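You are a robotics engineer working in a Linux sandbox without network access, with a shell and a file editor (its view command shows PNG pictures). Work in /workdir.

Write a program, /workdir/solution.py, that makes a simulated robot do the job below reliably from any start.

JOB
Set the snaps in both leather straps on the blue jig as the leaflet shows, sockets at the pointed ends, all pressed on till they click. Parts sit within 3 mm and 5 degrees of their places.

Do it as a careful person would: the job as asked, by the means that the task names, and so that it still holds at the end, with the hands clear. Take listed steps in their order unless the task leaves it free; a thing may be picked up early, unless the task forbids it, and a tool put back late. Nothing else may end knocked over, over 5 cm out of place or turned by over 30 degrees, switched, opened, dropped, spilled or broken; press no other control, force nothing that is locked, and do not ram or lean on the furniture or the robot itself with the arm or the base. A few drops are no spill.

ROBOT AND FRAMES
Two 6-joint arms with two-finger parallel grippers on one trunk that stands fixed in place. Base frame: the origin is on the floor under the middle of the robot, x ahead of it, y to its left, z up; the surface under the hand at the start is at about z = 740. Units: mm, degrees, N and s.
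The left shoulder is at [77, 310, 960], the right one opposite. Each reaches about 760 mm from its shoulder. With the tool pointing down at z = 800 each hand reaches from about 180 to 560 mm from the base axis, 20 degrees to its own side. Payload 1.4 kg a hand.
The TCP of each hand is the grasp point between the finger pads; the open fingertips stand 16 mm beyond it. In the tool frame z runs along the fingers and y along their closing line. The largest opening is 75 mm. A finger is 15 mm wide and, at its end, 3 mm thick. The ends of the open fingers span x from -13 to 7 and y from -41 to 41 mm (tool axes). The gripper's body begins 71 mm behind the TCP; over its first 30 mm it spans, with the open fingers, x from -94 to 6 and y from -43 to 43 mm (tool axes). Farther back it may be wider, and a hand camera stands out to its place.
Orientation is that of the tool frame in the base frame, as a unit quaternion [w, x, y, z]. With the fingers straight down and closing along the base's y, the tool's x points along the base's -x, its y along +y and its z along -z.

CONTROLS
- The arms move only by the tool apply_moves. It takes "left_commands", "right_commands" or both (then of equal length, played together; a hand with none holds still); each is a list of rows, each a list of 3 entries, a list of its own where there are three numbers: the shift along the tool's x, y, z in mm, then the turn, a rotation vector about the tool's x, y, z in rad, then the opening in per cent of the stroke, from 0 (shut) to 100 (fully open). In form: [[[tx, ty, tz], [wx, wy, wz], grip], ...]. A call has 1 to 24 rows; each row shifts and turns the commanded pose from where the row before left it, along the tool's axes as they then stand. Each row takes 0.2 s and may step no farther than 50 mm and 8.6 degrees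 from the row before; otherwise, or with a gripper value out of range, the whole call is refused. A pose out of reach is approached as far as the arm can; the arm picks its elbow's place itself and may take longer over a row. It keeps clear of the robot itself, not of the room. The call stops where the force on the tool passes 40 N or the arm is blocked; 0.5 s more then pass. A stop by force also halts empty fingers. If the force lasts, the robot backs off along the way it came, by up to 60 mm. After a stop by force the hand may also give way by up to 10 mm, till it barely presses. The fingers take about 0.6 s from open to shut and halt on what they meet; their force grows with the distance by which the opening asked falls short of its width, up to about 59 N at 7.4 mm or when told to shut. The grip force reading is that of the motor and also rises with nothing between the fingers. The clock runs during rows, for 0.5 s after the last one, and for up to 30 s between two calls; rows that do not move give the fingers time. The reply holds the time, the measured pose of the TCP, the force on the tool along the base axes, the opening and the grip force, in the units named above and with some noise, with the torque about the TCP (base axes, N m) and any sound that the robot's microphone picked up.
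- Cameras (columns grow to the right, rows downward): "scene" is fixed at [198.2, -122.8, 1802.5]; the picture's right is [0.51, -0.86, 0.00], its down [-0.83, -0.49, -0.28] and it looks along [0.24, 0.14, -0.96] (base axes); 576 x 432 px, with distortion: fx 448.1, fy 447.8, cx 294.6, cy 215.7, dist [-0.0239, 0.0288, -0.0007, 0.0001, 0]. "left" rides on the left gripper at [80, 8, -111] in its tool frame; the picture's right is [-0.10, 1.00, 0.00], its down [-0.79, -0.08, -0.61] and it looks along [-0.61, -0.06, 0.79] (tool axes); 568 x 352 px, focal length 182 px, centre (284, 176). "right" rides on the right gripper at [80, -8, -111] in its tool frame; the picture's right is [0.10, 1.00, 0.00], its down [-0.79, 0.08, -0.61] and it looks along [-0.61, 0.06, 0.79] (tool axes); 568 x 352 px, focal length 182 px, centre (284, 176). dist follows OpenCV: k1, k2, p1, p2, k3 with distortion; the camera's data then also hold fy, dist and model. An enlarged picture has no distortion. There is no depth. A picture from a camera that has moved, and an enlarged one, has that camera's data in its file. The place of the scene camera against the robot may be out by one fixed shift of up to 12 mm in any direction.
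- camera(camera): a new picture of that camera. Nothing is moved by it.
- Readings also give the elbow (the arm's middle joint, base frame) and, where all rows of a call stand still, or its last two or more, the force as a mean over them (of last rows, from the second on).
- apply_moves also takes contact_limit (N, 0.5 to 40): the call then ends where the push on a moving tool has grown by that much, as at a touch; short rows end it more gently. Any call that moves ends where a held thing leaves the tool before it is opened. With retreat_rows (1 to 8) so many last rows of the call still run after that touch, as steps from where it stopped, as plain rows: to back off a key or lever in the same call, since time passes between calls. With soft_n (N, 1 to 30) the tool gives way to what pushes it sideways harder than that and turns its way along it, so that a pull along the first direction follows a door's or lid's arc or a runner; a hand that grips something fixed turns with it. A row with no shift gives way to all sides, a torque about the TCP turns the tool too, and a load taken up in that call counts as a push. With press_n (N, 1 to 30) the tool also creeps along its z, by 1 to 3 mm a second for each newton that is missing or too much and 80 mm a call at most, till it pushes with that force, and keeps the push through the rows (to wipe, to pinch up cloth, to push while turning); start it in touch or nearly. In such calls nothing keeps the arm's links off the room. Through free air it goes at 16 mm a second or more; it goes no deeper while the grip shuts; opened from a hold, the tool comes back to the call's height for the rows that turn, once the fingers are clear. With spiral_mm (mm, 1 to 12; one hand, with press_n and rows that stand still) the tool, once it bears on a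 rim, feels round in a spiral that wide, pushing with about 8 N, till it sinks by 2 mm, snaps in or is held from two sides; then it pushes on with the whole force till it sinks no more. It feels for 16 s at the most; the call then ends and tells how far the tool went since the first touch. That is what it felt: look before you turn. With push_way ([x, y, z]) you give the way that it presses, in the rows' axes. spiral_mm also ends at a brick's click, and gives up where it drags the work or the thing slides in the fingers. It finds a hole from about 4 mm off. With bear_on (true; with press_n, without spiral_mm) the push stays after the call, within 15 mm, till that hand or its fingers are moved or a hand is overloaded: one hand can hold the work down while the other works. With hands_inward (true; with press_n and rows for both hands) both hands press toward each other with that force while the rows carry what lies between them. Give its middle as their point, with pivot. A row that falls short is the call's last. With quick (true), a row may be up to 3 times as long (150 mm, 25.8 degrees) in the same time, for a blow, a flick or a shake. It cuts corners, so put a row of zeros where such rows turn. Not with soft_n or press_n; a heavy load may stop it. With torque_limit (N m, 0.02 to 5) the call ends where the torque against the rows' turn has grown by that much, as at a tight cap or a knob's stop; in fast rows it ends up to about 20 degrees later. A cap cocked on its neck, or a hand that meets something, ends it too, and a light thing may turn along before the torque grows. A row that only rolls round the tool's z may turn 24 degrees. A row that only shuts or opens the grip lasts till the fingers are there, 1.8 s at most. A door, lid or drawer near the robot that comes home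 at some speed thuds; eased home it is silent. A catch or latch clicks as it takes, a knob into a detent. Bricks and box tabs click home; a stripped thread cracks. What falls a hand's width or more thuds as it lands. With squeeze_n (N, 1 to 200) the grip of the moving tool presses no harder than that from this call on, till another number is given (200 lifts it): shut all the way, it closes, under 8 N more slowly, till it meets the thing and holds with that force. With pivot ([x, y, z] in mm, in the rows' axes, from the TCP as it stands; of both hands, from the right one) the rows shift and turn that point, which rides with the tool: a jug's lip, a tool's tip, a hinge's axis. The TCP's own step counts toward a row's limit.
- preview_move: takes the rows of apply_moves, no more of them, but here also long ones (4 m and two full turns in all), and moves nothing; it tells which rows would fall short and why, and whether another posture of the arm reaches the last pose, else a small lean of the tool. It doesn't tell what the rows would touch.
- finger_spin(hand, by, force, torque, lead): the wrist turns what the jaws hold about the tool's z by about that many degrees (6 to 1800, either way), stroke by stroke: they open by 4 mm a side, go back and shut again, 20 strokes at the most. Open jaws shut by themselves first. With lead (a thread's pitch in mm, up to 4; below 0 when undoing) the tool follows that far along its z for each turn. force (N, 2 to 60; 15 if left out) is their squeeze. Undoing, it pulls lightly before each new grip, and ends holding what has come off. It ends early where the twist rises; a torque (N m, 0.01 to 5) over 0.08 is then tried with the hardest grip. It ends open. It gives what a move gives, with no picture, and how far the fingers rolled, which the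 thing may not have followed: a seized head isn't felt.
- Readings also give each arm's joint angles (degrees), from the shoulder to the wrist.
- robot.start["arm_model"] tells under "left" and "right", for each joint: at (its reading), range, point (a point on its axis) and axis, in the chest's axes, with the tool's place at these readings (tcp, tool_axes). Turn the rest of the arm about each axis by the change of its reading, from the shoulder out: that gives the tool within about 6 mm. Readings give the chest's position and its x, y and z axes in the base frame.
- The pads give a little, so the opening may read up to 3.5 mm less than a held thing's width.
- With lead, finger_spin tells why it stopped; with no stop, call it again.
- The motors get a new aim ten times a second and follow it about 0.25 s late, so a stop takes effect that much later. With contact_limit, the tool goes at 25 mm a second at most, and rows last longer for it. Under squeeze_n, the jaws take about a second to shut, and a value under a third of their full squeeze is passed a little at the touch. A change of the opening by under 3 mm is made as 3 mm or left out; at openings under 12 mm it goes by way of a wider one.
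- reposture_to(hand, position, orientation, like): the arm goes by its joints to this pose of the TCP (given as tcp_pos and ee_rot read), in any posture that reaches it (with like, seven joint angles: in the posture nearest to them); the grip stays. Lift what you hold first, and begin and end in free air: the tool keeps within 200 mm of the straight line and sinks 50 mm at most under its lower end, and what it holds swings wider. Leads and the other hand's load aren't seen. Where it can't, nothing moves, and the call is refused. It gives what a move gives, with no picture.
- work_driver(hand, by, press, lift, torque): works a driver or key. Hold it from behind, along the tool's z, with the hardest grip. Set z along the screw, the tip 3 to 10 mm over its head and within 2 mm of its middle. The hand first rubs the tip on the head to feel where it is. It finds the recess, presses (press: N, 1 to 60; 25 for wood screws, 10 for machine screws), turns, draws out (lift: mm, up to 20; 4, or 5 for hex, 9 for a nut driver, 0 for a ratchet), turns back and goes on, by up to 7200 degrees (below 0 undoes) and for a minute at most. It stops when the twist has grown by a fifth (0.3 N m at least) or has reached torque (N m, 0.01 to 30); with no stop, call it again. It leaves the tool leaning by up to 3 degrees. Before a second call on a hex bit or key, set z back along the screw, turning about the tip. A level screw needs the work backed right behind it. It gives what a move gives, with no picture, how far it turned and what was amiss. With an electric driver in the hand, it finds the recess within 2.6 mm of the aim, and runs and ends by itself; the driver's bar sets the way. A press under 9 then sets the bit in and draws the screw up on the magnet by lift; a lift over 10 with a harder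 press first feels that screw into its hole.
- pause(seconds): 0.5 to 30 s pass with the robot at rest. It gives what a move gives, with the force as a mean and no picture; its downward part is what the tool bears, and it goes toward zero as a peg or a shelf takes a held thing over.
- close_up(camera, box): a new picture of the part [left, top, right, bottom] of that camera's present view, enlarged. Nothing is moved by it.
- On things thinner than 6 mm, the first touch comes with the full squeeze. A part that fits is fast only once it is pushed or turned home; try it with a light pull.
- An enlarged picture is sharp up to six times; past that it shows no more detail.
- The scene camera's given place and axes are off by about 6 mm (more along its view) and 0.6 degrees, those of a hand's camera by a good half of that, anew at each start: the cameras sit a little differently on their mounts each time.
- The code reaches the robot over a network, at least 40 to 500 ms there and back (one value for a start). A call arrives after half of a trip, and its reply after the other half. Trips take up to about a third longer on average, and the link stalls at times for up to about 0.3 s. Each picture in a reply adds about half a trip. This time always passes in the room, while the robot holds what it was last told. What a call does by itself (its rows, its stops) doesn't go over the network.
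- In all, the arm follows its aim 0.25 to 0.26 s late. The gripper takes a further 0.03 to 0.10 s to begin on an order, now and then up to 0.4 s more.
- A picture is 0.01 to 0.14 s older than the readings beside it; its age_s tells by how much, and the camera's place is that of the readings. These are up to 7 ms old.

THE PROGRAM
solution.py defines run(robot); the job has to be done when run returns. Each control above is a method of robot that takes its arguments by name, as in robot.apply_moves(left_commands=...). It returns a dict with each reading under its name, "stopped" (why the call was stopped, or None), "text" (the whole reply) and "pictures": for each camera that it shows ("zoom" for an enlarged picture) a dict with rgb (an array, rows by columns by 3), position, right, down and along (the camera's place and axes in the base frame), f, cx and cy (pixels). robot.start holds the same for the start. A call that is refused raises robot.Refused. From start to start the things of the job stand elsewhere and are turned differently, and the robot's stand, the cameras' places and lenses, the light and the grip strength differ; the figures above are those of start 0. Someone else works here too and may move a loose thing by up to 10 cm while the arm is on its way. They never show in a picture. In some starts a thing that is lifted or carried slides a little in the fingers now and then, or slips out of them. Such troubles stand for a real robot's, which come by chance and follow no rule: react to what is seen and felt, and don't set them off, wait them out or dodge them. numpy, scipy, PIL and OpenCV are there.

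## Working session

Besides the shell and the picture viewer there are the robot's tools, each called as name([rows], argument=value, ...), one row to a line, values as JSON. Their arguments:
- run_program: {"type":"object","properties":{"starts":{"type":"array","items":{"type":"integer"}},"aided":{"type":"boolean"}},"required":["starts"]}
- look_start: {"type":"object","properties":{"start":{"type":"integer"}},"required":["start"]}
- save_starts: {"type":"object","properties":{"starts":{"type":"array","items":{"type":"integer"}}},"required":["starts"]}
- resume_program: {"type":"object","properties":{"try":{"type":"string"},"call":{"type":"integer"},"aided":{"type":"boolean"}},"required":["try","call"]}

Start 0 reads:
clock: 0.0
left_tcp_pos: [274.6, 449.3, 958.5]
left_ee_rot: [-0.003, -0.001, 1.0, 0.005]
left_wrist_force: [0.0, 0.0, 0.3]
left_torque: [0.05, -0.01, -0.02]
left_gripper_width: 75.0
left_grip_force: 0.0
left_joint angles: [-29.6, 5.9, 0.0, 103.3, 70.7, 90.7, -29.5]
left_elbow: [101.0, 323.0, 1222.9]
right_tcp_pos: [351.5, -175.2, 960.4]
right_ee_rot: [-0.003, -0.002, 1.0, 0.003]
right_wrist_force: [0.1, 0.8, 0.6]
right_torque: [-0.01, 0.01, -0.01]
right_gripper_width: 75.0
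right_grip_force: 0.0
right_joint angles: [20.2, 19.2, 0.0, 86.5, 74.5, 89.6, 20.1]
right_elbow: [160.1, -262.9, 1208.8]
chest position: [-0.0, 0.0, 960.1]
chest axes: [[1.0, 0.0, 0.0], [0.0, 1.0, 0.0], [0.0, 0.0, 1.0]]
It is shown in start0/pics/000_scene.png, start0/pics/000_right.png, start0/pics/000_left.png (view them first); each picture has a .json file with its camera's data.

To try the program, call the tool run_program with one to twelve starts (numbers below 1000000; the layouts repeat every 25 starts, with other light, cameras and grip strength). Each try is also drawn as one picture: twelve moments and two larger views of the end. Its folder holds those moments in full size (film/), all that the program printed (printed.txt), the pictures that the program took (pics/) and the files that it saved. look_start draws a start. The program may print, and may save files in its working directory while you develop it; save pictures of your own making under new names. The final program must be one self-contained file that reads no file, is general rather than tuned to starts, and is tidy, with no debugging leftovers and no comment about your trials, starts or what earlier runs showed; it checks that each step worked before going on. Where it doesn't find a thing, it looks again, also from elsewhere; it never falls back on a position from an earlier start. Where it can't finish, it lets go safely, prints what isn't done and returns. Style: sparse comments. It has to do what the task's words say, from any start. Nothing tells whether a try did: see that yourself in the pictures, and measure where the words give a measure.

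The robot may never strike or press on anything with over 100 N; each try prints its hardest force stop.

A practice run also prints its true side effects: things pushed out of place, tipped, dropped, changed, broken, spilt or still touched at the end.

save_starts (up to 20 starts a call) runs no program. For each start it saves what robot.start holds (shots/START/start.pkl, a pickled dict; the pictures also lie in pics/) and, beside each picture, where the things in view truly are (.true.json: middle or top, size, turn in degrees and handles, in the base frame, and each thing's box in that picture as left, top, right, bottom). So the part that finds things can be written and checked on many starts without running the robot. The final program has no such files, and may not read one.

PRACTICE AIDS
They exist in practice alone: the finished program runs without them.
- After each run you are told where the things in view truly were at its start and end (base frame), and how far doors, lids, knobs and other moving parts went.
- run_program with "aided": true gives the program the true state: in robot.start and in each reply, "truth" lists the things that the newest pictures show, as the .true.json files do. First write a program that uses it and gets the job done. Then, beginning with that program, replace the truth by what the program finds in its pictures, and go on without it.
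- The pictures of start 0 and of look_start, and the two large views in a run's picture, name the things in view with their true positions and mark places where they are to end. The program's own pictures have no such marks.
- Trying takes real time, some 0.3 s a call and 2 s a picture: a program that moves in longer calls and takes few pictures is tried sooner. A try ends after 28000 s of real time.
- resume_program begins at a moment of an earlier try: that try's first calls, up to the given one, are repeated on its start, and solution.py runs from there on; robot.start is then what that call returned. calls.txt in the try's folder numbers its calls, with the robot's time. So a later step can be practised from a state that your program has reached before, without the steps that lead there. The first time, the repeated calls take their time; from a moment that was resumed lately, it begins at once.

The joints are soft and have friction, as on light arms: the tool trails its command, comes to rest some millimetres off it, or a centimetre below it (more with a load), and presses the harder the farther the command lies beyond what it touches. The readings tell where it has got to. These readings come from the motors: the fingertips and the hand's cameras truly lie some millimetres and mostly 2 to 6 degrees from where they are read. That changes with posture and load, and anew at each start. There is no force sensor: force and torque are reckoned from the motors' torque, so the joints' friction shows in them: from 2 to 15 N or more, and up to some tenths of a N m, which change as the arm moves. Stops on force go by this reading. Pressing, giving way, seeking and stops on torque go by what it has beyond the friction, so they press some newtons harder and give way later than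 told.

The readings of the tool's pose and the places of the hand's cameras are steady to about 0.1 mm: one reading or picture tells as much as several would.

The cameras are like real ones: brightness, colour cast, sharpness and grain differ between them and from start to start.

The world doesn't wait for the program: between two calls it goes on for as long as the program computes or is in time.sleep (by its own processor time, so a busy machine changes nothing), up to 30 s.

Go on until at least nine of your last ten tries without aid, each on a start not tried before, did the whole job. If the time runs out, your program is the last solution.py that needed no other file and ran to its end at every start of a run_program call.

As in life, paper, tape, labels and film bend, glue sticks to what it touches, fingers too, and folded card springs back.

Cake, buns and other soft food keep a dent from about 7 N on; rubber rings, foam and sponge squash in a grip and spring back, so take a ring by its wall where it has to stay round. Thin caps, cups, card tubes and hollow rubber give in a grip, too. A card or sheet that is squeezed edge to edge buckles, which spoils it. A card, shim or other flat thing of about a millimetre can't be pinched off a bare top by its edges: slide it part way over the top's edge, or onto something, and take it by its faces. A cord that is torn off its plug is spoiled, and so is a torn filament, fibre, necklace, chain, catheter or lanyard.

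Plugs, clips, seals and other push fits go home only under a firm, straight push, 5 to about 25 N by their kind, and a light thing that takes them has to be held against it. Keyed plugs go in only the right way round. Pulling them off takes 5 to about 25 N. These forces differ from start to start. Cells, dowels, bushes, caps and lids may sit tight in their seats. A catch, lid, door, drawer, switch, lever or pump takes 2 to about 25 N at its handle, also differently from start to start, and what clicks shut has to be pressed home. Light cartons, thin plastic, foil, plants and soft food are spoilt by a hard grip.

```bash
cd /workdir; ls -laR . | head -50; cat start0/pics/*.json; nproc; free -g; python3 -c "import cv2, scipy, numpy; print(cv2.__version__, scipy.__version__, numpy.__version__)"
```

```text
.:
total 16
drwxr-xr-x  4 agent agent 4096 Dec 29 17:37 .
drwxr-xr-x 22 root  root  4096 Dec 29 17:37 ..
drwxr-xr-x  2 agent agent 4096 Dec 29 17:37 pics
drwxr-xr-x  3 agent agent 4096 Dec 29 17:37 start0

./pics:
total 8
drwxr-xr-x 2 agent agent 4096 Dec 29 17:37 .
drwxr-xr-x 4 agent agent 4096 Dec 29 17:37 ..

./start0:
total 12
drwxr-xr-x 3 agent agent 4096 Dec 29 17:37 .
drwxr-xr-x 4 agent agent 4096 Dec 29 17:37 ..
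drwxr-xr-x 2 agent agent 4096 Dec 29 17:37 pics

./start0/pics:
total 880
drwxr-xr-x 2 agent agent   4096 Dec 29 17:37 .
drwxr-xr-x 3 agent agent   4096 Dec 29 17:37 ..
-rw-r--r-- 1 agent agent    197 Jan  1  1970 000_left.json
-rw-r--r-- 1 agent agent 260608 Jan  1  1970 000_left.png
-rw-r--r-- 1 agent agent    196 Jan  1  1970 000_right.json
-rw-r--r-- 1 agent agent 268586 Jan  1  1970 000_right.png
-rw-r--r-- 1 agent agent    276 Jan  1  1970 000_scene.json
-rw-r--r-- 1 agent agent 347073 Jan  1  1970 000_scene.png
{"position": [195.2, 456.2, 1070.5], "right": [0.0951, 0.9954, 0.0104], "down": [0.7902, -0.0818, 0.6073], "along": [0.6053, -0.0494, -0.7944], "f": 181.5, "cx": 284.0, "cy": 176.0, "age_s": 0.032}{"position": [271.9, -183.9, 1071.6], "right": [-0.1004, 0.995, 0.0069], "down": [0.7908, 0.0757, 0.6074], "along": [0.6038, 0.0664, -0.7944], "f": 181.5, "cx": 284.0, "cy": 176.0, "age_s": 0.026}{"position": [198.2, -122.8, 1802.5], "right": [0.5083, -0.8612, 0.0], "down": [-0.8277, -0.4885, -0.2762], "along": [0.2379, 0.1404, -0.9611], "f": 448.1, "cx": 294.6, "cy": 215.7, "fy": 447.8, "dist": [-0.0239, 0.0288, -0.0007, 0.0001, 0], "model": "radial", "age_s": 0.062}2
               total        used        free      shared  buff/cache   available
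Mem:               3           0           3           0           0           3
Swap:              0           0           0
4.12.0 1.16.1 2.3.5
```

View /workdir/start0/pics/000_scene.png

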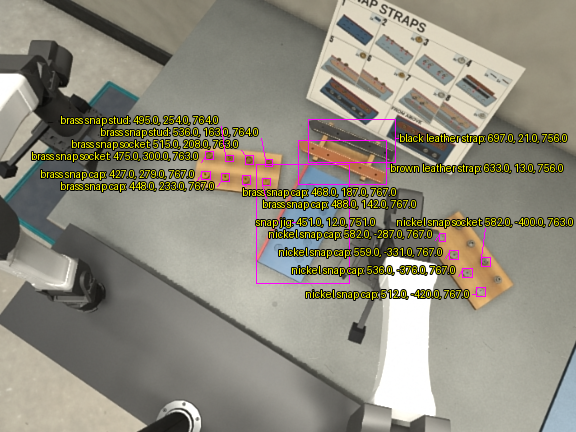

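View /workdir/start0/pics/000_right.png

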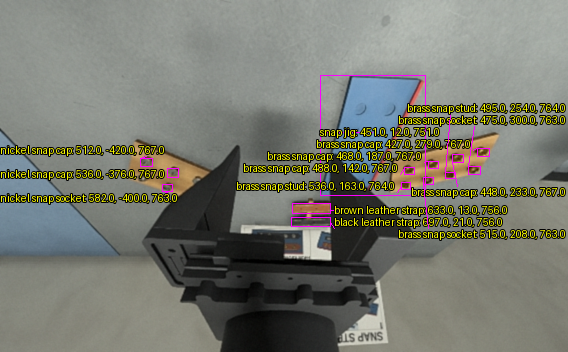

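View /workdir/start0/pics/000_left.png

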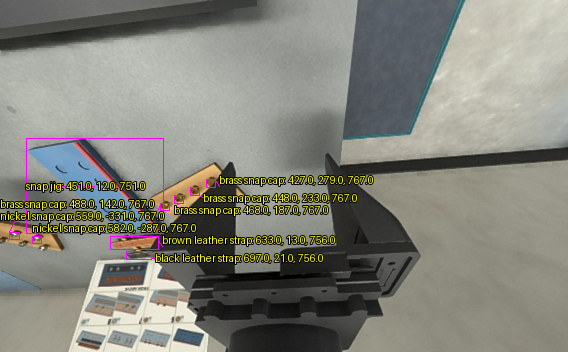

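```bash
cd /workdir; cat > solution.py << 'EOF'
import pickle
def run(robot):
    s = robot.start
    print({k: v for k, v in s.items() if k not in ('pictures',)})
    r = robot.close_up(camera="scene", box=[300, 0, 530, 172])
    print(r['text'])
    print({k: v for k, v in r['pictures']['zoom'].items() if k != 'rgb'}, r['pictures']['zoom']['rgb'].shape)
    for b in ([310, 0, 406, 72], [380, 20, 476, 92], [420, 45, 516, 117], [305, 45, 401, 117], [370, 70, 466, 142], [400, 100, 496, 172],
              [290, 110, 406, 197], [245, 160, 405, 290], [190, 135, 286, 207], [430, 205, 570, 315]):
        robot.close_up(camera="scene", box=b)
EOF
```

```text
(no output)
```

run_program(starts=[0], aided=true)

```text
start 0: the program ran to its end; ended at 6 s after 11 calls; force stops 0; side effects: none; picture: runs/001_start0/film.png
truly, at the start (base frame, mm): snap jig middle [451.0, 12.0, 751.0], turned 4.0 degrees; brass snap cap middle [427.0, 279.0, 767.0], turned -66.0 degrees; brass snap cap middle [448.0, 233.0, 767.0], turned -66.0 degrees; brass snap cap middle [468.0, 187.0, 767.0], turned -66.0 degrees; brass snap cap middle [488.0, 142.0, 767.0], turned -66.0 degrees; brown leather strap middle [633.0, 13.0, 756.0], turned -83.0 degrees; nickel snap cap middle [582.0, -287.0, 767.0], turned -117.0 degrees; nickel snap cap middle [559.0, -331.0, 767.0], turned -117.0 degrees; nickel snap cap middle [536.0, -376.0, 767.0], turned -117.0 degrees; nickel snap cap middle [512.0, -420.0, 767.0], turned -117.0 degrees; black leather strap middle [697.0, 21.0, 756.0], turned -83.0 degrees; brass snap socket middle [515.0, 208.0, 763.0], turned -66.0 degrees; brass snap socket middle [475.0, 300.0, 763.0], turned -66.0 degrees; brass snap stud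 middle [536.0, 163.0, 764.0], turned -66.0 degrees; brass snap stud middle [495.0, 254.0, 764.0], turned -66.0 degrees; nickel snap socket middle [582.0, -400.0, 763.0], turned -117.0 degrees
truly, at the end (base frame, mm): snap jig middle [451.0, 12.0, 751.0], turned 4.0 degrees; brass snap cap middle [427.0, 279.0, 767.0], turned -66.0 degrees; brass snap cap middle [448.0, 233.0, 767.0], turned -66.0 degrees; brass snap cap middle [468.0, 187.0, 767.0], turned -66.0 degrees; brass snap cap middle [488.0, 142.0, 767.0], turned -66.0 degrees; brown leather strap middle [633.0, 13.0, 756.0], turned -83.0 degrees; nickel snap cap middle [582.0, -287.0, 767.0], turned -117.0 degrees; nickel snap cap middle [559.0, -331.0, 767.0], turned -117.0 degrees; nickel snap cap middle [536.0, -376.0, 767.0], turned -117.0 degrees; nickel snap cap middle [512.0, -420.0, 767.0], turned -117.0 degrees; black leather strap middle [697.0, 21.0, 756.0], turned -83.0 degrees; brass snap socket middle [515.0, 208.0, 763.0], turned -66.0 degrees; brass snap socket middle [475.0, 300.0, 763.0], turned -66.0 degrees; brass snap stud middle [536.0, 163.0, 764.0], turned -66.0 degrees; brass snap stud middle [495.0, 254.0, 764.0], turned -66.0 degrees; nickel snap socket middle [582.0, -400.0, 763.0], turned -117.0 degrees
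.0], 'yaw': -83.0, 'tilt': 0, 'foot_top_z': [754.0, 757.0]}, {'name': 'brass snap socket', 'centre': [515.0, 208.0, 763.0], 'size': [19.0, 19.0, 6.0], 'yaw': -66.0, 'tilt': 0, 'foot_top_z': [760.0, 766.0]}, {'name': 'brass snap socket', 'centre': [475.0, 300.0, 763.0], 'size': [19.0, 19.0, 6.0], 'yaw': -66.0, 'tilt': 0, 'foot_top_z': [760.0, 766.0]}, {'name': 'brass snap stud', 'centre': [536.0, 163.0, 764.0], 'size': [19.0, 19.0, 8.0], 'yaw': -66.0, 'tilt': 0, 'foot_top_z': [760.0, 768.0]}, {'name': 'brass snap stud', 'centre': [495.0, 254.0, 764.0], 'size': [19.0, 19.0, 8.0], 'yaw': -66.0, 'tilt': 0, 'foot_top_z': [760.0, 768.0]}, {'name': 'nickel snap socket', 'centre': [582.0, -400.0, 763.0], 'size': [19.0, 19.0, 6.0], 'yaw': -117.0, 'tilt': 0, 'foot_top_z': [760.0, 766.0]}], 'arm_model': {'left': {'at': [-29.64, 5.93, 0.0, 103.29, 70.73, 90.69, -29.53], 'range': [[-148.0, 173.0], [-88.0, 118.0], [0.0, 0.0], [2.0, 175.0], [-88.0, 88.0], [2.0, 178.0], [-118.0, 118.0]], 'point': [[60.0, 300.0, -40.9], [77.4, 309.9, 0.0], [77.4, 309.9, 0.0], [101.1, 323.4, 262.6], [319.3, 447.5, 238.6], [353.7, 467.1, 164.7], [319.2, 448.0, 129.3]], 'axis': [[0.0, 0.0, -1.0], [-0.4946, 0.8691, 0.0], [0.0, 0.0, 0.0], [-0.4946, 0.8691, 0.0], [-0.4946, 0.8691, 0.0], [0.8691, 0.4946, 0.001], [0.005, -0.0109, 0.9999]], 'slides': [False, False, False, False, False, False, False], 'tcp': [274.5, 449.3, -1.5], 'tool_axes': [[-1.0, -0.0021, 0.005], [-0.002, 0.9999, 0.011], [-0.005, 0.0109, -0.9999]]}, 'right': {'at': [20.21, 19.21, 0.0, 86.54, 74.47, 89.56, 20.06], 'range': [[-148.0, 173.0], [-88.0, 118.0], [0.0, 0.0], [2.0, 175.0], [-88.0, 88.0], [2.0, 178.0], [-118.0, 118.0]], 'point': [[60.0, -300.0, -40.9], [78.8, -293.1, 0.0], [78.8, -293.1, 0.0], [160.3, -263.1, 249.3], [396.8, -176.0, 240.6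], [433.7, -162.4, 166.4], [396.4, -175.9, 131.3]], 'axis': [[0.0, 0.0, 1.0], [-0.3455, 0.9384, 0.0], [0.0, 0.0, 0.0], [-0.3455, 0.9384, 0.0], [-0.3455, 0.9384, 0.0], [-0.9384, -0.3455, 0.0037], [-0.0061, 0.0059, -1.0]], 'slides': [False, False, False, False, False, False, False], 'tcp': [351.6, -175.2, 0.5], 'tool_axes': [[-1.0, -0.0027, 0.0061], [-0.0027, 1.0, 0.0059], [-0.0061, 0.0059, -1.0]]}}}
2.49 times; it has an f, cx and cy of its own
{'position': array([ 198.2, -122.8, 1802.5]), 'right': array([ 0.5083, -0.8612,  0.    ]), 'down': array([-0.8277, -0.4885, -0.2762]), 'along': array([ 0.2379,  0.1404, -0.9611]), 'f': 1117.0, 'cx': -13.5, 'cy': 542.1, 'age_s': 0.091} (435, 576, 3)
```

```bash
cd /workdir; ls -R runs/001_start0; cat runs/001_start0/printed.txt | head -c 6000; cat runs/001_start0/calls.txt
```

```text
runs/001_start0:
calls.txt
film
film.png
pics
printed.txt
solution.py

runs/001_start0/film:
00_0s.png
01_0s.png
02_0s.png
03_5s.png
04_5s.png
05_5s.png
06_5s.png
07_5s.png
08_5s.png
09_6s.png
10_6s.png
11_6s.png

runs/001_start0/pics:
000_left.json
000_left.png
000_right.json
000_right.png
000_scene.json
000_scene.png
001_zoom.json
001_zoom.png
002_zoom.json
002_zoom.png
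003_zoom.json
003_zoom.png
004_zoom.json
004_zoom.png
005_zoom.json
005_zoom.png
006_zoom.json
006_zoom.png
007_zoom.json
007_zoom.png
008_zoom.json
008_zoom.png
009_zoom.json
009_zoom.png
010_zoom.json
010_zoom.png
011_zoom.json
011_zoom.png
{'stopped': None, 'text': 'clock: 0.0\nleft_tcp_pos: [274.6, 449.3, 958.5]\nleft_ee_rot: [-0.003, -0.001, 1.0, 0.005]\nleft_wrist_force: [0.0, 0.0, 0.3]\nleft_torque: [0.05, -0.01, -0.02]\nleft_gripper_width: 75.0\nleft_grip_force: 0.0\nleft_joint angles: [-29.6, 5.9, 0.0, 103.3, 70.7, 90.7, -29.5]\nleft_elbow: [101.0, 323.0, 1222.9]\nright_tcp_pos: [351.5, -175.2, 960.4]\nright_ee_rot: [-0.003, -0.002, 1.0, 0.003]\nright_wrist_force: [0.1, 0.8, 0.6]\nright_torque: [-0.01, 0.01, -0.01]\nright_gripper_width: 75.0\nright_grip_force: 0.0\nright_joint angles: [20.2, 19.2, 0.0, 86.5, 74.5, 89.6, 20.1]\nright_elbow: [160.1, -262.9, 1208.8]\nchest position: [-0.0, 0.0, 960.1]\nchest axes: [[1.0, 0.0, 0.0], [0.0, 1.0, 0.0], [0.0, 0.0, 1.0]]', 'clock': 0.0, 'left_tcp_pos': [274.6, 449.3, 958.5], 'left_ee_rot': [-0.003, -0.001, 1.0, 0.005], 'left_wrist_force': [0.0, 0.0, 0.3], 'left_torque': [0.05, -0.01, -0.02], 'left_gripper_width': 75.0, 'left_grip_force': 0.0, 'left_joint angles': [-29.6, 5.9, 0.0, 103.3, 70.7, 90.7, -29.5], 'left_elbow': [101.0, 323.0, 1222.9], 'right_tcp_pos': [351.5, -175.2, 960.4], 'right_ee_rot': [-0.003, -0.002, 1.0, 0.003], 'right_wrist_force': [0.1, 0.8, 0.6], 'right_torque': [-0.01, 0.01, -0.01], 'right_gripper_width': 75.0, 'right_grip_force': 0.0, 'right_joint angles': [20.2, 19.2, 0.0, 86.5, 74.5, 89.6, 20.1], 'right_elbow': [160.1, -262.9, 1208.8], 'chest position': [-0.0, 0.0, 960.1], 'chest axes': [[1.0, 0.0, 0.0], [0.0, 1.0, 0.0], [0.0, 0.0, 1.0]], 'truth': [{'name': 'snap jig', 'centre': [451.0, 12.0, 751.0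], 'size': [270.0, 118.0, 22.0], 'yaw': 4.0, 'tilt': 0, 'foot_top_z': [740.0, 762.0]}, {'name': 'brass snap cap', 'centre': [427.0, 279.0, 767.0], 'size': [20.0, 20.0, 14.0], 'yaw': -66.0, 'tilt': 0, 'foot_top_z': [760.0, 774.0]}, {'name': 'brass snap cap', 'centre': [448.0, 233.0, 767.0], 'size': [20.0, 20.0, 14.0], 'yaw': -66.0, 'tilt': 0, 'foot_top_z': [760.0, 774.0]}, {'name': 'brass snap cap', 'centre': [468.0, 187.0, 767.0], 'size': [20.0, 20.0, 14.0], 'yaw': -66.0, 'tilt': 0, 'foot_top_z': [760.0, 774.0]}, {'name': 'brass snap cap', 'centre': [488.0, 142.0, 767.0], 'size': [20.0, 20.0, 14.0], 'yaw': -66.0, 'tilt': 0, 'foot_top_z': [760.0, 774.0]}, {'name': 'brown leather strap', 'centre': [633.0, 13.0, 756.0], 'size': [234.0, 32.0, 4.0], 'yaw': -83.0, 'tilt': 0, 'foot_top_z': [754.0, 757.0]}, {'name': 'nickel snap cap', 'centre': [582.0, -287.0, 767.0], 'size': [20.0, 20.0, 14.0], 'yaw': -117.0, 'tilt': 0, 'foot_top_z': [760.0, 774.0]}, {'name': 'nickel snap cap', 'centre': [559.0, -331.0, 767.0], 'size': [20.0, 20.0, 14.0], 'yaw': -117.0, 'tilt': 0, 'foot_top_z': [760.0, 774.0]}, {'name': 'nickel snap cap', 'centre': [536.0, -376.0, 767.0], 'size': [20.0, 20.0, 14.0], 'yaw': -117.0, 'tilt': 0, 'foot_top_z': [760.0, 774.0]}, {'name': 'nickel snap cap', 'centre': [512.0, -420.0, 767.0], 'size': [20.0, 20.0, 14.0], 'yaw': -117.0, 'tilt': 0, 'foot_top_z': [760.0, 774.0]}, {'name': 'black leather strap', 'centre': [697.0, 21.0, 756.0], 'size': [234.0, 32.0, 4.0], 'yaw': -83.0, 'tilt': 0, 'foot_top_z': [754.0, 757.0]}, {'name': 'brass snap socket', 'centre': [515.0, 208.0, 763.0], 'size': [19.0, 19.0, 6.0], 'yaw': -66.0, 'tilt': 0, 'foot_top_z': [760.0, 766.0]}, {'name': 'brass snap socket', 'centre': [475.0, 300.0, 763.0], 'size': [19.0, 19.0, 6.0], 'yaw': -66.0, 'tilt':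 0, 'foot_top_z': [760.0, 766.0]}, {'name': 'brass snap stud', 'centre': [536.0, 163.0, 764.0], 'size': [19.0, 19.0, 8.0], 'yaw': -66.0, 'tilt': 0, 'foot_top_z': [760.0, 768.0]}, {'name': 'brass snap stud', 'centre': [495.0, 254.0, 764.0], 'size': [19.0, 19.0, 8.0], 'yaw': -66.0, 'tilt': 0, 'foot_top_z': [760.0, 768.0]}, {'name': 'nickel snap socket', 'centre': [582.0, -400.0, 763.0], 'size': [19.0, 19.0, 6.0], 'yaw': -117.0, 'tilt': 0, 'foot_top_z': [760.0, 766.0]}], 'arm_model': {'left': {'at': [-29.64, 5.93, 0.0, 103.29, 70.73, 90.69, -29.53], 'range': [[-148.0, 173.0], [-88.0, 118.0], [0.0, 0.0], [2.0, 175.0], [-88.0, 88.0], [2.0, 178.0], [-118.0, 118.0]], 'point': [[60.0, 300.0, -40.9], [77.4, 309.9, 0.0], [77.4, 309.9, 0.0], [101.1, 323.4, 262.6], [319.3, 447.5, 238.6], [353.7, 467.1, 164.7], [319.2, 448.0, 129.3]], 'axis': [[0.0, 0.0, -1.0], [-0.4946, 0.8691, 0.0], [0.0, 0.0, 0.0], [-0.4946, 0.8691, 0.0], [-0.4946, 0.8691, 0.0], [0.8691, 0.4946, 0.001], [0.005, -0.0109, 0.9999]], 'slides': [False, False, False, False, False, False, False], 'tcp': [274.5, 449.3, -1.5], 'tool_axes': [[-1.0, -0.0021, 0.005], [-0.002, 0.9999, 0.011], [-0.005, 0.0109, -0.9999]]}, 'right': {'at': [20.21, 19.21, 0.0, 86.54, 74.47, 89.56, 20.06], 'range': [[-148.0, 173.0], [-88.0, 118.0], [0.0, 0.0], [2.0, 175.0], [-88.0, 88.0], [2.0, 178.0], [-118.0, 118.0]], 'point': [[60.0, -300.0, -40.9], [78.8, -293.1, 0.0], [78.8, -293.1, 0.0], [160.3, -263.1, 249.3], [396.8, -176.0, 240.6], [433.7, -162.4, 166.4], [396.4, -175.9, 131.3]], 'axis': [[0.0, 0.0, 1.0], [-0.3455, 0.9384, 0.0], [0.0, 0.0, 0.0], [-0.3455, 0.9384, 0.0], [-0.3455, 0.9384, 0.0], [-0.9384, -0.3455, 0.0037], [-0.0061, 0.0059, -1.0]], 'slides': [False, False, False, False, False, False, False], 'tcp': [351.6, -175.2, 0.5], 'tool_axes':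 [[-1.0, -0.0027, 0.0061], [-0.0027, 1.0, 0.0059], [-0.0061, 0.0059, -1.0]]}}}
2.49 times; it has an f, cx and cy of its own
{'position': array([ 198.2, -122.8, 1802.5]), 'right': array([ 0.5083, -0.8612,  0.    ]), 'down': array([-0.8277, -0.4885, -0.2762]), 'along': array([ 0.2379,  0.1404, -0.9611]), 'f': 1117.0, 'cx': -13.5, 'cy': 542.1, 'age_s': 0.091} (435, 576, 3)
1 0.2 s close_up
2 0.8 s close_up
3 1.3 s close_up
4 1.8 s close_up
5 2.3 s close_up
6 2.8 s close_up
7 3.3 s close_up
8 3.8 s close_up
9 4.3 s close_up
10 4.9 s close_up
11 5.4 s close_up
```

View /workdir/runs/001_start0/film.png

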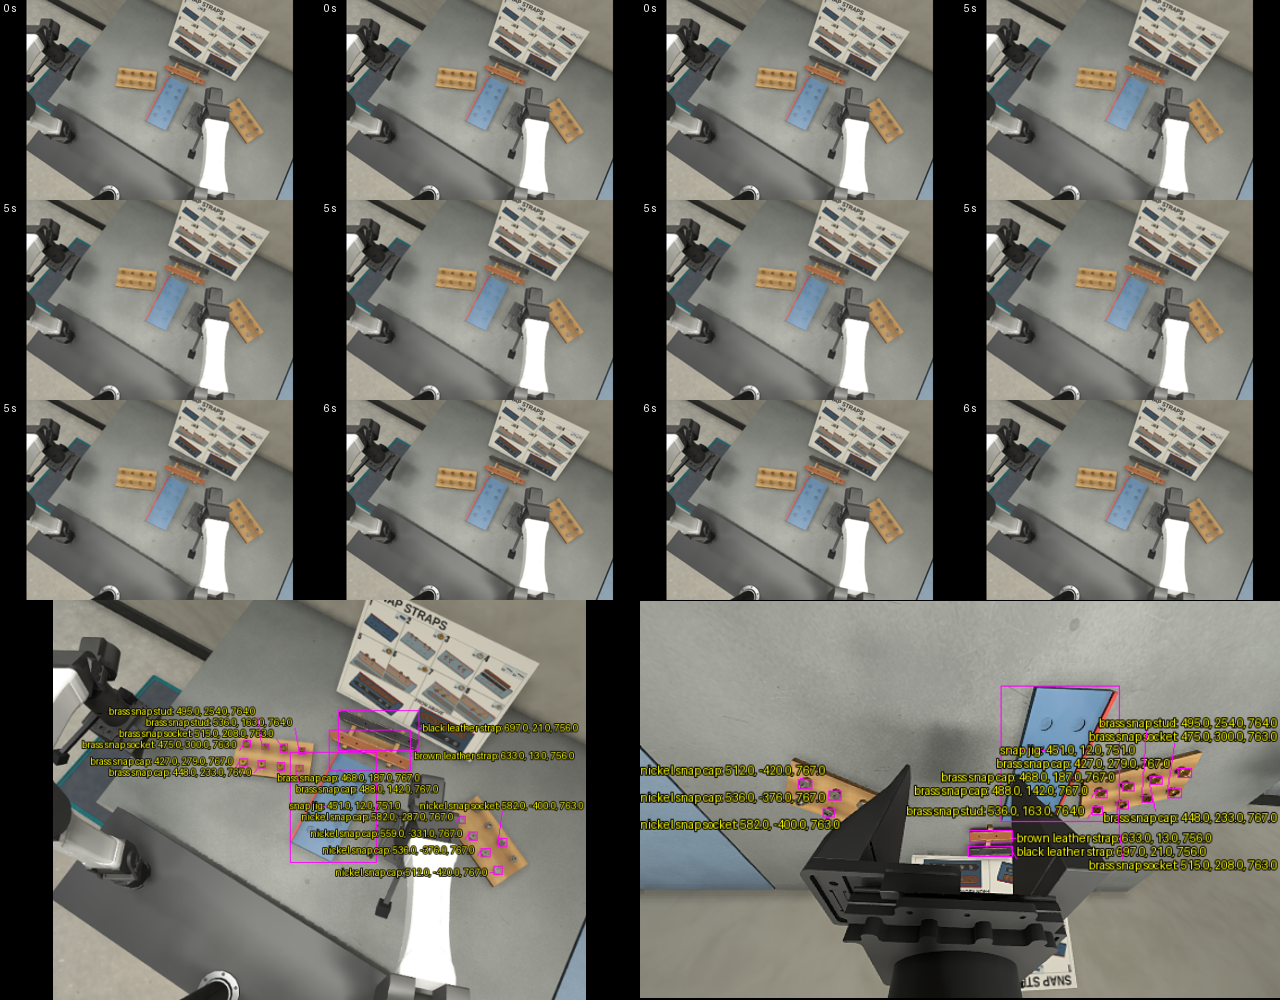

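View /workdir/runs/001_start0/pics/001_zoom.png

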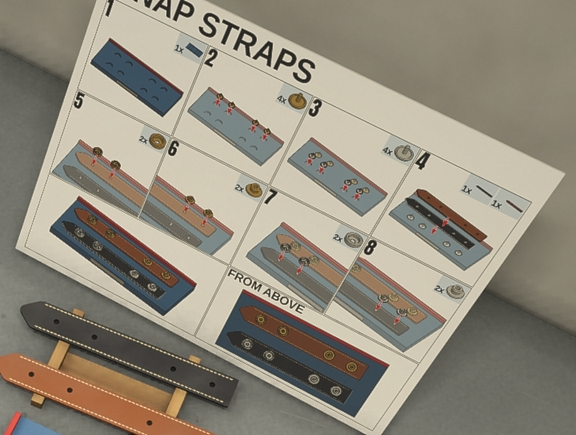

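```bash
cd /workdir; mkdir -p tmp; cat > mont.py << 'EOF'
import sys, cv2, numpy as np
def mont(files, out, cols=2, scale=1.0, label=True):
    ims=[cv2.imread(f) if isinstance(f,str) else f for f in files]
    ims=[cv2.resize(i,None,fx=scale,fy=scale,interpolation=cv2.INTER_AREA if scale<1 else cv2.INTER_CUBIC) for i in ims]
    h=max(i.shape[0] for i in ims); w=max(i.shape[1] for i in ims)
    rows=(len(ims)+cols-1)//cols
    M=np.zeros((rows*h,cols*w,3),np.uint8)
    for k,i in enumerate(ims):
        r,c=divmod(k,cols); M[r*h:r*h+i.shape[0],c*w:c*w+i.shape[1]]=i
        if label and isinstance(files[k],str): cv2.putText(M,files[k].split('/')[-1][:-4],(c*w+3,r*h+12),0,0.4,(0,255,255),1)
    cv2.imwrite(out,M)
if __name__=='__main__':
    mont(sys.argv[4:],sys.argv[1],int(sys.argv[2]),float(sys.argv[3]))
EOF
python3 mont.py tmp/a.png 2 1 runs/001_start0/pics/00[2-7]_zoom.png; python3 mont.py tmp/b.png 2 1 runs/001_start0/pics/00[89]_zoom.png runs/001_start0/pics/01[01]_zoom.png
```

```text
(no output)
```

View /workdir/tmp/a.png

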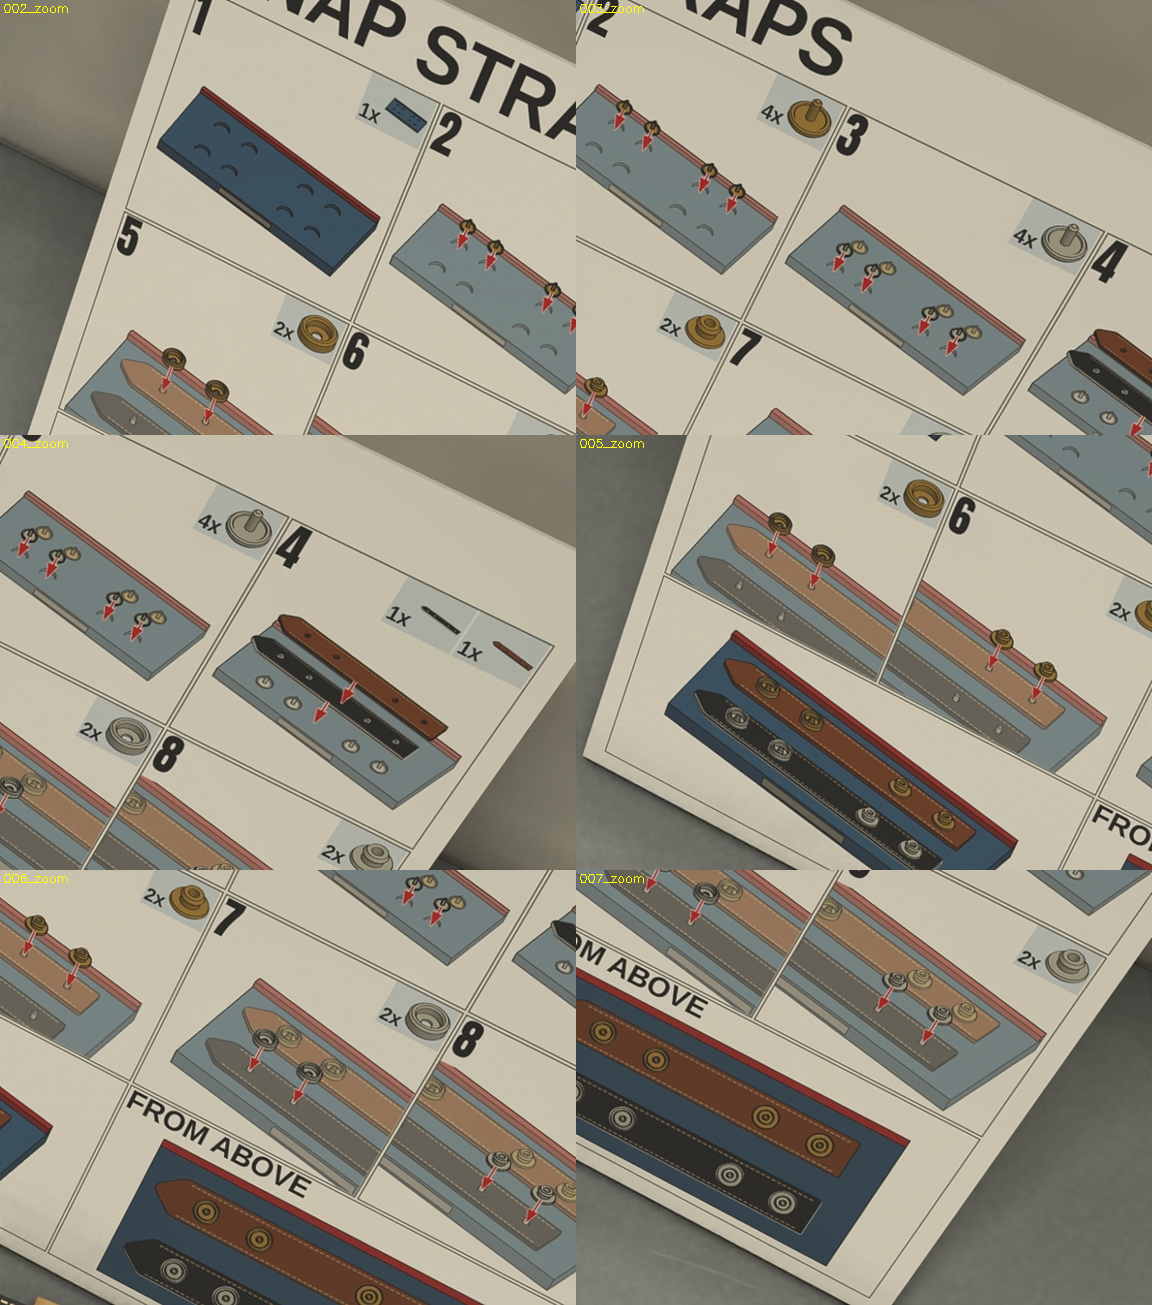

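View /workdir/tmp/b.png

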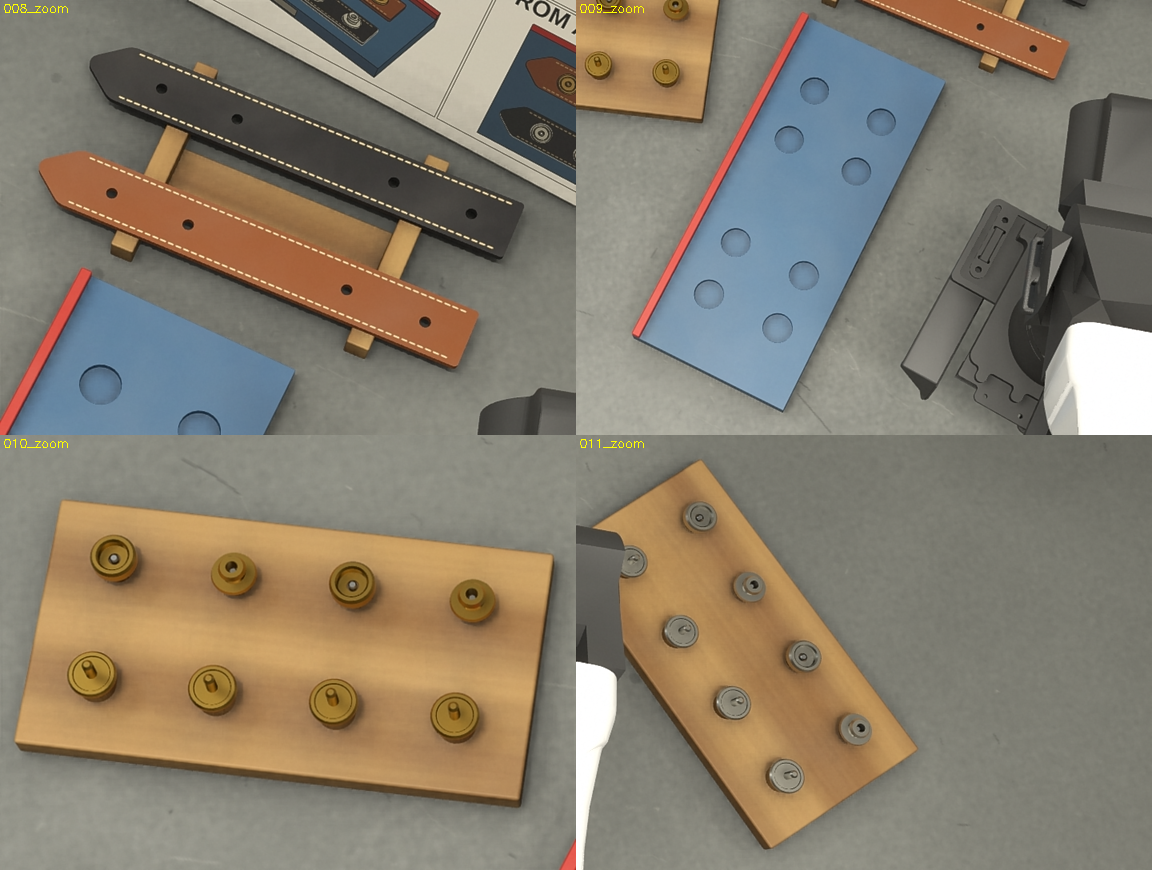

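save_starts(starts=[0,1,2,3,4,5,6,7,8,9,10,11])

```text
shots/0: start.pkl, pics/000_scene.true.json, pics/000_right.true.json, pics/000_left.true.json
shots/1: start.pkl, pics/000_scene.true.json, pics/000_right.true.json, pics/000_left.true.json
shots/2: start.pkl, pics/000_scene.true.json, pics/000_right.true.json, pics/000_left.true.json
shots/3: start.pkl, pics/000_scene.true.json, pics/000_right.true.json, pics/000_left.true.json
shots/4: start.pkl, pics/000_scene.true.json, pics/000_right.true.json, pics/000_left.true.json
shots/5: start.pkl, pics/000_scene.true.json, pics/000_right.true.json, pics/000_left.true.json
shots/6: start.pkl, pics/000_scene.true.json, pics/000_right.true.json, pics/000_left.true.json
shots/7: start.pkl, pics/000_scene.true.json, pics/000_right.true.json, pics/000_left.true.json
shots/8: start.pkl, pics/000_scene.true.json, pics/000_right.true.json, pics/000_left.true.json
shots/9: start.pkl, pics/000_scene.true.json, pics/000_right.true.json, pics/000_left.true.json
shots/10: start.pkl, pics/000_scene.true.json, pics/000_right.true.json, pics/000_left.true.json
shots/11: start.pkl, pics/000_scene.true.json, pics/000_right.true.json, pics/000_left.true.json
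```

```bash
cd /workdir; python3 mont.py tmp/a.png 3 1 $(for i in 0 1 2 3 4 5 6 7 8 9 10 11; do echo shots/$i/pics/000_scene.png; done); head -c 1200 shots/1/pics/000_scene.true.json; echo; python3 - << 'EOF'
import pickle, json
for i in range(12):
    s=pickle.load(open(f'shots/{i}/start.pkl','rb'))
    p=s['pictures']['scene']
    print(i, s['left_tcp_pos'], s['right_tcp_pos'], s['chest position'], p['position'], p['along'], p['f'], p['rgb'].shape, s['pictures']['left']['f'])
    t=json.load(open(f'shots/{i}/pics/000_scene.true.json'))
    t=t if isinstance(t,list) else t.get('things',t)
    print('   ', [(o['name'].replace('snap ','').replace('leather ',''), [int(v) for v in o['centre']], o['yaw']) for o in t if 'jig' in o['name'] or 'strap' in o['name']])
    for m in ('brass','nickel'):
        print('   ', m, [(o['name'].split()[-1], [int(v) for v in o['centre'][:2]]) for o in t if m in o['name']], [o['yaw'] for o in t if m in o['name']][:1])
EOF
```

```text
{"time_s": 0.0, "things": [{"name": "snap jig", "centre": [561.0, 0.0, 751.0], "size": [270.0, 118.0, 22.0], "yaw": -90.0, "tilt": 0, "foot_top_z": [740.0, 762.0], "box": [236, 154, 349, 282]}, {"name": "brass snap cap", "centre": [544.0, 362.0, 767.0], "size": [20.0, 20.0, 14.0], "yaw": -111.0, "tilt": 0, "foot_top_z": [760.0, 774.0], "box": [205, 376, 217, 389]}, {"name": "brass snap cap", "centre": [525.0, 316.0, 767.0], "size": [20.0, 20.0, 14.0], "yaw": -111.0, "tilt": 0, "foot_top_z": [760.0, 774.0], "box": [229, 355, 242, 367]}, {"name": "brass snap cap", "centre": [507.0, 269.0, 767.0], "size": [20.0, 20.0, 14.0], "yaw": -111.0, "tilt": 0, "foot_top_z": [760.0, 774.0], "box": [253, 335, 264, 347]}, {"name": "brass snap cap", "centre": [489.0, 223.0, 767.0], "size": [20.0, 20.0, 14.0], "yaw": -111.0, "tilt":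 0, "foot_top_z": [760.0, 774.0], "box": [275, 315, 286, 327]}, {"name": "brown leather strap", "centre": [676.0, -65.0, 756.0], "size": [234.0, 32.0, 4.0], "yaw": -81.0, "tilt": 0, "foot_top_z": [754.0, 757.0], "box": [234, 129, 281, 215]}, {"name": "nickel snap cap", "centre": [430.0, -219.0, 767.0], "size": [20.0, 20.0, 14.0], "yaw": -66.0, "tilt": 0, "foot_top_z": [76
0 [274.6, 449.3, 958.5] [351.5, -175.2, 960.4] [-0.0, 0.0, 960.1] [ 198.2 -122.8 1802.5] [ 0.2379  0.1404 -0.9611] 448.1 (432, 576, 3) 181.5
    [('jig', [451, 12, 751], 4.0), ('brown strap', [633, 13, 756], -83.0), ('black strap', [697, 21, 756], -83.0)]
    brass [('cap', [427, 279]), ('cap', [448, 233]), ('cap', [468, 187]), ('cap', [488, 142]), ('socket', [515, 208]), ('socket', [475, 300]), ('stud', [536, 163]), ('stud', [495, 254])] [-66.0]
    nickel [('cap', [582, -287]), ('cap', [559, -331]), ('cap', [536, -376]), ('cap', [512, -420]), ('socket', [582, -400])] [-117.0]
1 [260.9, 467.4, 958.2] [313.7, -110.5, 993.6] [0.0, 0.0, 960.1] [ 297.6  592.3 1631.4] [ 0.2421 -0.5403 -0.8059] 555.8 (432, 576, 3) 181.5
    [('jig', [561, 0, 751], -90.0), ('brown strap', [676, -65, 756], -81.0), ('black strap', [740, -55, 756], -81.0)]
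    brass [('cap', [544, 362]), ('cap', [525, 316]), ('cap', [507, 269]), ('cap', [489, 223]), ('socket', [556, 250]), ('socket', [592, 343]), ('stud', [537, 204]), ('stud', [574, 297])] [-111.0]
    nickel [('cap', [430, -219]), ('cap', [451, -265]), ('cap', [471, -311]), ('cap', [492, -356]), ('socket', [519, -289])] [-66.0]
2 [243.5, 485.2, 1012.9] [267.3, -58.2, 994.5] [-0.0, -0.1, 960.1] [ 226.9  604.8 1624.7] [ 0.2341 -0.5738 -0.7848] 496.3 (432, 576, 3) 181.5
    [('jig', [419, 74, 751], -172.0), ('brown strap', [605, 11, 756], -90.0), ('black strap', [669, 11, 756], -90.0)]
    brass [('cap', [523, 391]), ('cap', [498, 348]), ('cap', [473, 304]), ('cap', [449, 261]), ('socket', [519, 279]), ('socket', [568, 365]), ('stud', [494, 235]), ('stud', [543, 322])] [-120.0]
    nickel [('cap', [385, -195]), ('cap', [409, -239]), ('cap', [433, -283]), ('cap', [457, -327]), ('socket', [479, -258])] [-61.0]
3 [253.4, 474.3, 958.4] [322.7, -87.8, 960.9] [-0.1, -0.0, 959.9] [ 275.  -199.5 1734.6] [ 0.2222  0.289  -0.9312] 488.8 (432, 576, 3) 181.5
    [('jig', [439, 5, 751], -17.0), ('brown strap', [626, 4, 756], -90.0), ('black strap', [690, 4, 756], -90.0)]
    brass [('cap', [497, 354]), ('cap', [482, 306]), ('cap', [466, 259]), ('cap', [451, 211]), ('socket', [516, 243]), ('socket', [547, 338]), ('stud', [501, 195]), ('stud', [531, 290])] [-108.0]
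    nickel [('cap', [474, -146]), ('cap', [479, -196]), ('cap', [483, -245]), ('cap', [487, -295]), ('socket', [535, -241])] [-85.0]
4 [346.1, 188.5, 960.6] [282.2, -436.3, 1019.0] [-0.1, -0.2, 959.8] [   2.6  781.9 1146.6] [ 0.5496 -0.7642 -0.3375] 569.5 (432, 576, 3) 181.5
    [('jig', [425, 28, 751], 11.0), ('brown strap', [622, 92, 756], -93.0), ('black strap', [686, 88, 756], -93.0)]
    brass [('cap', [423, 439]), ('cap', [431, 390]), ('cap', [440, 340]), ('cap', [448, 291]), ('socket', [491, 349]), ('socket', [474, 448]), ('stud', [499, 300]), ('stud', [482, 398])] [-80.0]
    nickel [('cap', [562, -168]), ('cap', [572, -217]), ('cap', [581, -266]), ('cap', [591, -315]), ('socket', [632, -256])] [-79.0]
5 [305.5, 133.3, 959.9] [346.7, -187.9, 959.5] [0.1, -0.0, 960.0] [  30.3 -717.2 1269.5] [ 0.4966  0.7072 -0.5032] 534.4 (432, 576, 3) 181.5
    [('jig', [511, -50, 751], -90.0), ('brown strap', [619, 13, 756], -94.0), ('black strap', [683, 9, 756], -94.0)]
    brass [('cap', [495, 361]), ('cap', [483, 312]), ('cap', [472, 264]), ('cap', [460, 215]), ('socket', [522, 251]), ('socket', [546, 349]), ('stud', [510, 203]), ('stud', [534, 300])] [-104.0]
    nickel [('cap', [466, -271]), ('cap', [441, -315]), ('cap', [417, -358]), ('cap', [392, -402]), ('socket', [462, -384])] [-119.0]
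6 [279.2, 442.7, 957.0] [247.5, -487.1, 959.0] [0.2, 0.2, 960.0] [ 177.3  478.3 1681.5] [ 0.2924 -0.5241 -0.7999] 571.3 (432, 576, 3) 181.5
    [('jig', [489, -41, 751], -5.0), ('brown strap', [682, -64, 756], -86.0), ('black strap', [746, -60, 756], -86.0)]
    brass [('cap', [446, 217]), ('cap', [477, 178]), ('cap', [508, 138]), ('cap', [539, 99]), ('socket', [549, 170]), ('socket', [487, 249]), ('stud', [580, 131]), ('stud', [518, 210])] [-52.0]
    nickel [('cap', [453, -242]), ('cap', [459, -292]), ('cap', [465, -342]), ('cap', [471, -391]), ('socket', [517, -335])] [-83.0]
7 [251.3, 479.4, 1025.4] [322.5, -86.8, 960.2] [0.1, 0.1, 960.1] [ 301.3  148.  1817.7] [ 0.2394 -0.0779 -0.9678] 552.2 (432, 576, 3) 181.5
    [('jig', [511, 50, 751], -90.0), ('brown strap', [627, 23, 756], -94.0), ('black strap', [690, 19, 756], -94.0)]
    brass [('cap', [574, 387]), ('cap', [571, 337]), ('cap', [568, 287]), ('cap', [566, 237]), ('socket', [620, 284]), ('socket', [626, 384]), ('stud', [618, 234]), ('stud', [623, 334])] [-93.0]
    nickel [('cap', [529, -176]), ('cap', [505, -220]), ('cap', [481, -264]), ('cap', [457, -308]), ('socket', [527, -289])] [-118.0]
8 [273.8, 445.4, 1005.8] [251.4, -478.0, 959.7] [-0.1, -0.1, 960.0] [ 337.2  837.1 1288.4] [ 0.1181 -0.8623 -0.4924] 571.3 (432, 576, 3) 181.5
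    [('jig', [446, -71, 751], -6.0), ('brown strap', [626, 4, 756], -90.0), ('black strap', [690, 4, 756], -90.0)]
    brass [('cap', [408, 293]), ('cap', [411, 243]), ('cap', [413, 193]), ('cap', [415, 143]), ('socket', [465, 196]), ('socket', [460, 296]), ('stud', [467, 146]), ('stud', [463, 246])] [-87.0]
    nickel [('cap', [476, -197]), ('cap', [467, -246]), ('cap', [457, -295]), ('cap', [447, -344]), ('socket', [508, -306])] [-101.0]
9 [246.3, 482.3, 1007.0] [275.8, -442.2, 957.4] [-0.2, 0.1, 960.0] [ 245.5 -721.6 1476.8] [ 0.2492  0.7373 -0.6279] 497.8 (432, 576, 3) 181.5
    [('jig', [511, 50, 751], -90.0), ('brown strap', [625, 78, 756], -95.0), ('black strap', [689, 73, 756], -95.0)]
    brass [('cap', [549, 429]), ('cap', [528, 383]), ('cap', [507, 338]), ('cap', [487, 292]), ('socket', [555, 316]), ('socket', [596, 407]), ('stud', [534, 271]), ('stud', [575, 362])] [-115.0]
    nickel [('cap', [516, -205]), ('cap', [534, -252]), ('cap', [551, -299]), ('cap', [568, -345]), ('socket', [600, -280])] [-70.0]
10 [285.4, 430.5, 958.1] [236.8, -497.6, 959.6] [-0.0, 0.1, 960.1] [ 237.8 -840.2 1377.6] [ 0.281   0.768  -0.5755] 492.0 (432, 576, 3) 181.5
    [('jig', [448, -85, 751], 179.0), ('brown strap', [626, -96, 756], -90.0), ('black strap', [690, -96, 756], -90.0)]
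    brass [('cap', [507, 249]), ('cap', [529, 204]), ('cap', [551, 159]), ('cap', [573, 115]), ('socket', [598, 182]), ('socket', [554, 272]), ('stud', [620, 137]), ('stud', [576, 227])] [-64.0]
    nickel [('cap', [500, -287]), ('cap', [479, -333]), ('cap', [458, -378]), ('cap', [437, -423]), ('socket', [505, -400])] [-115.0]
11 [263.8, 459.5, 1015.0] [262.6, -467.8, 960.1] [-0.1, 0.2, 959.9] [ 116.3  116.6 1794.1] [ 0.3123 -0.1466 -0.9386] 441.8 (432, 576, 3) 181.5
    [('jig', [477, -14, 751], 104.0), ('brown strap', [612, -13, 756], -88.0), ('black strap', [676, -11, 756], -88.0)]
    brass [('cap', [427, 357]), ('cap', [445, 310]), ('cap', [462, 264]), ('cap', [480, 217]), ('socket', [511, 282]), ('socket', [476, 376]), ('stud', [529, 235]), ('stud', [493, 329])] [-69.0]
    nickel [('cap', [517, -259]), ('cap', [535, -306]), ('cap', [552, -353]), ('cap', [570, -400]), ('socket', [601, -335])] [-69.0]
```

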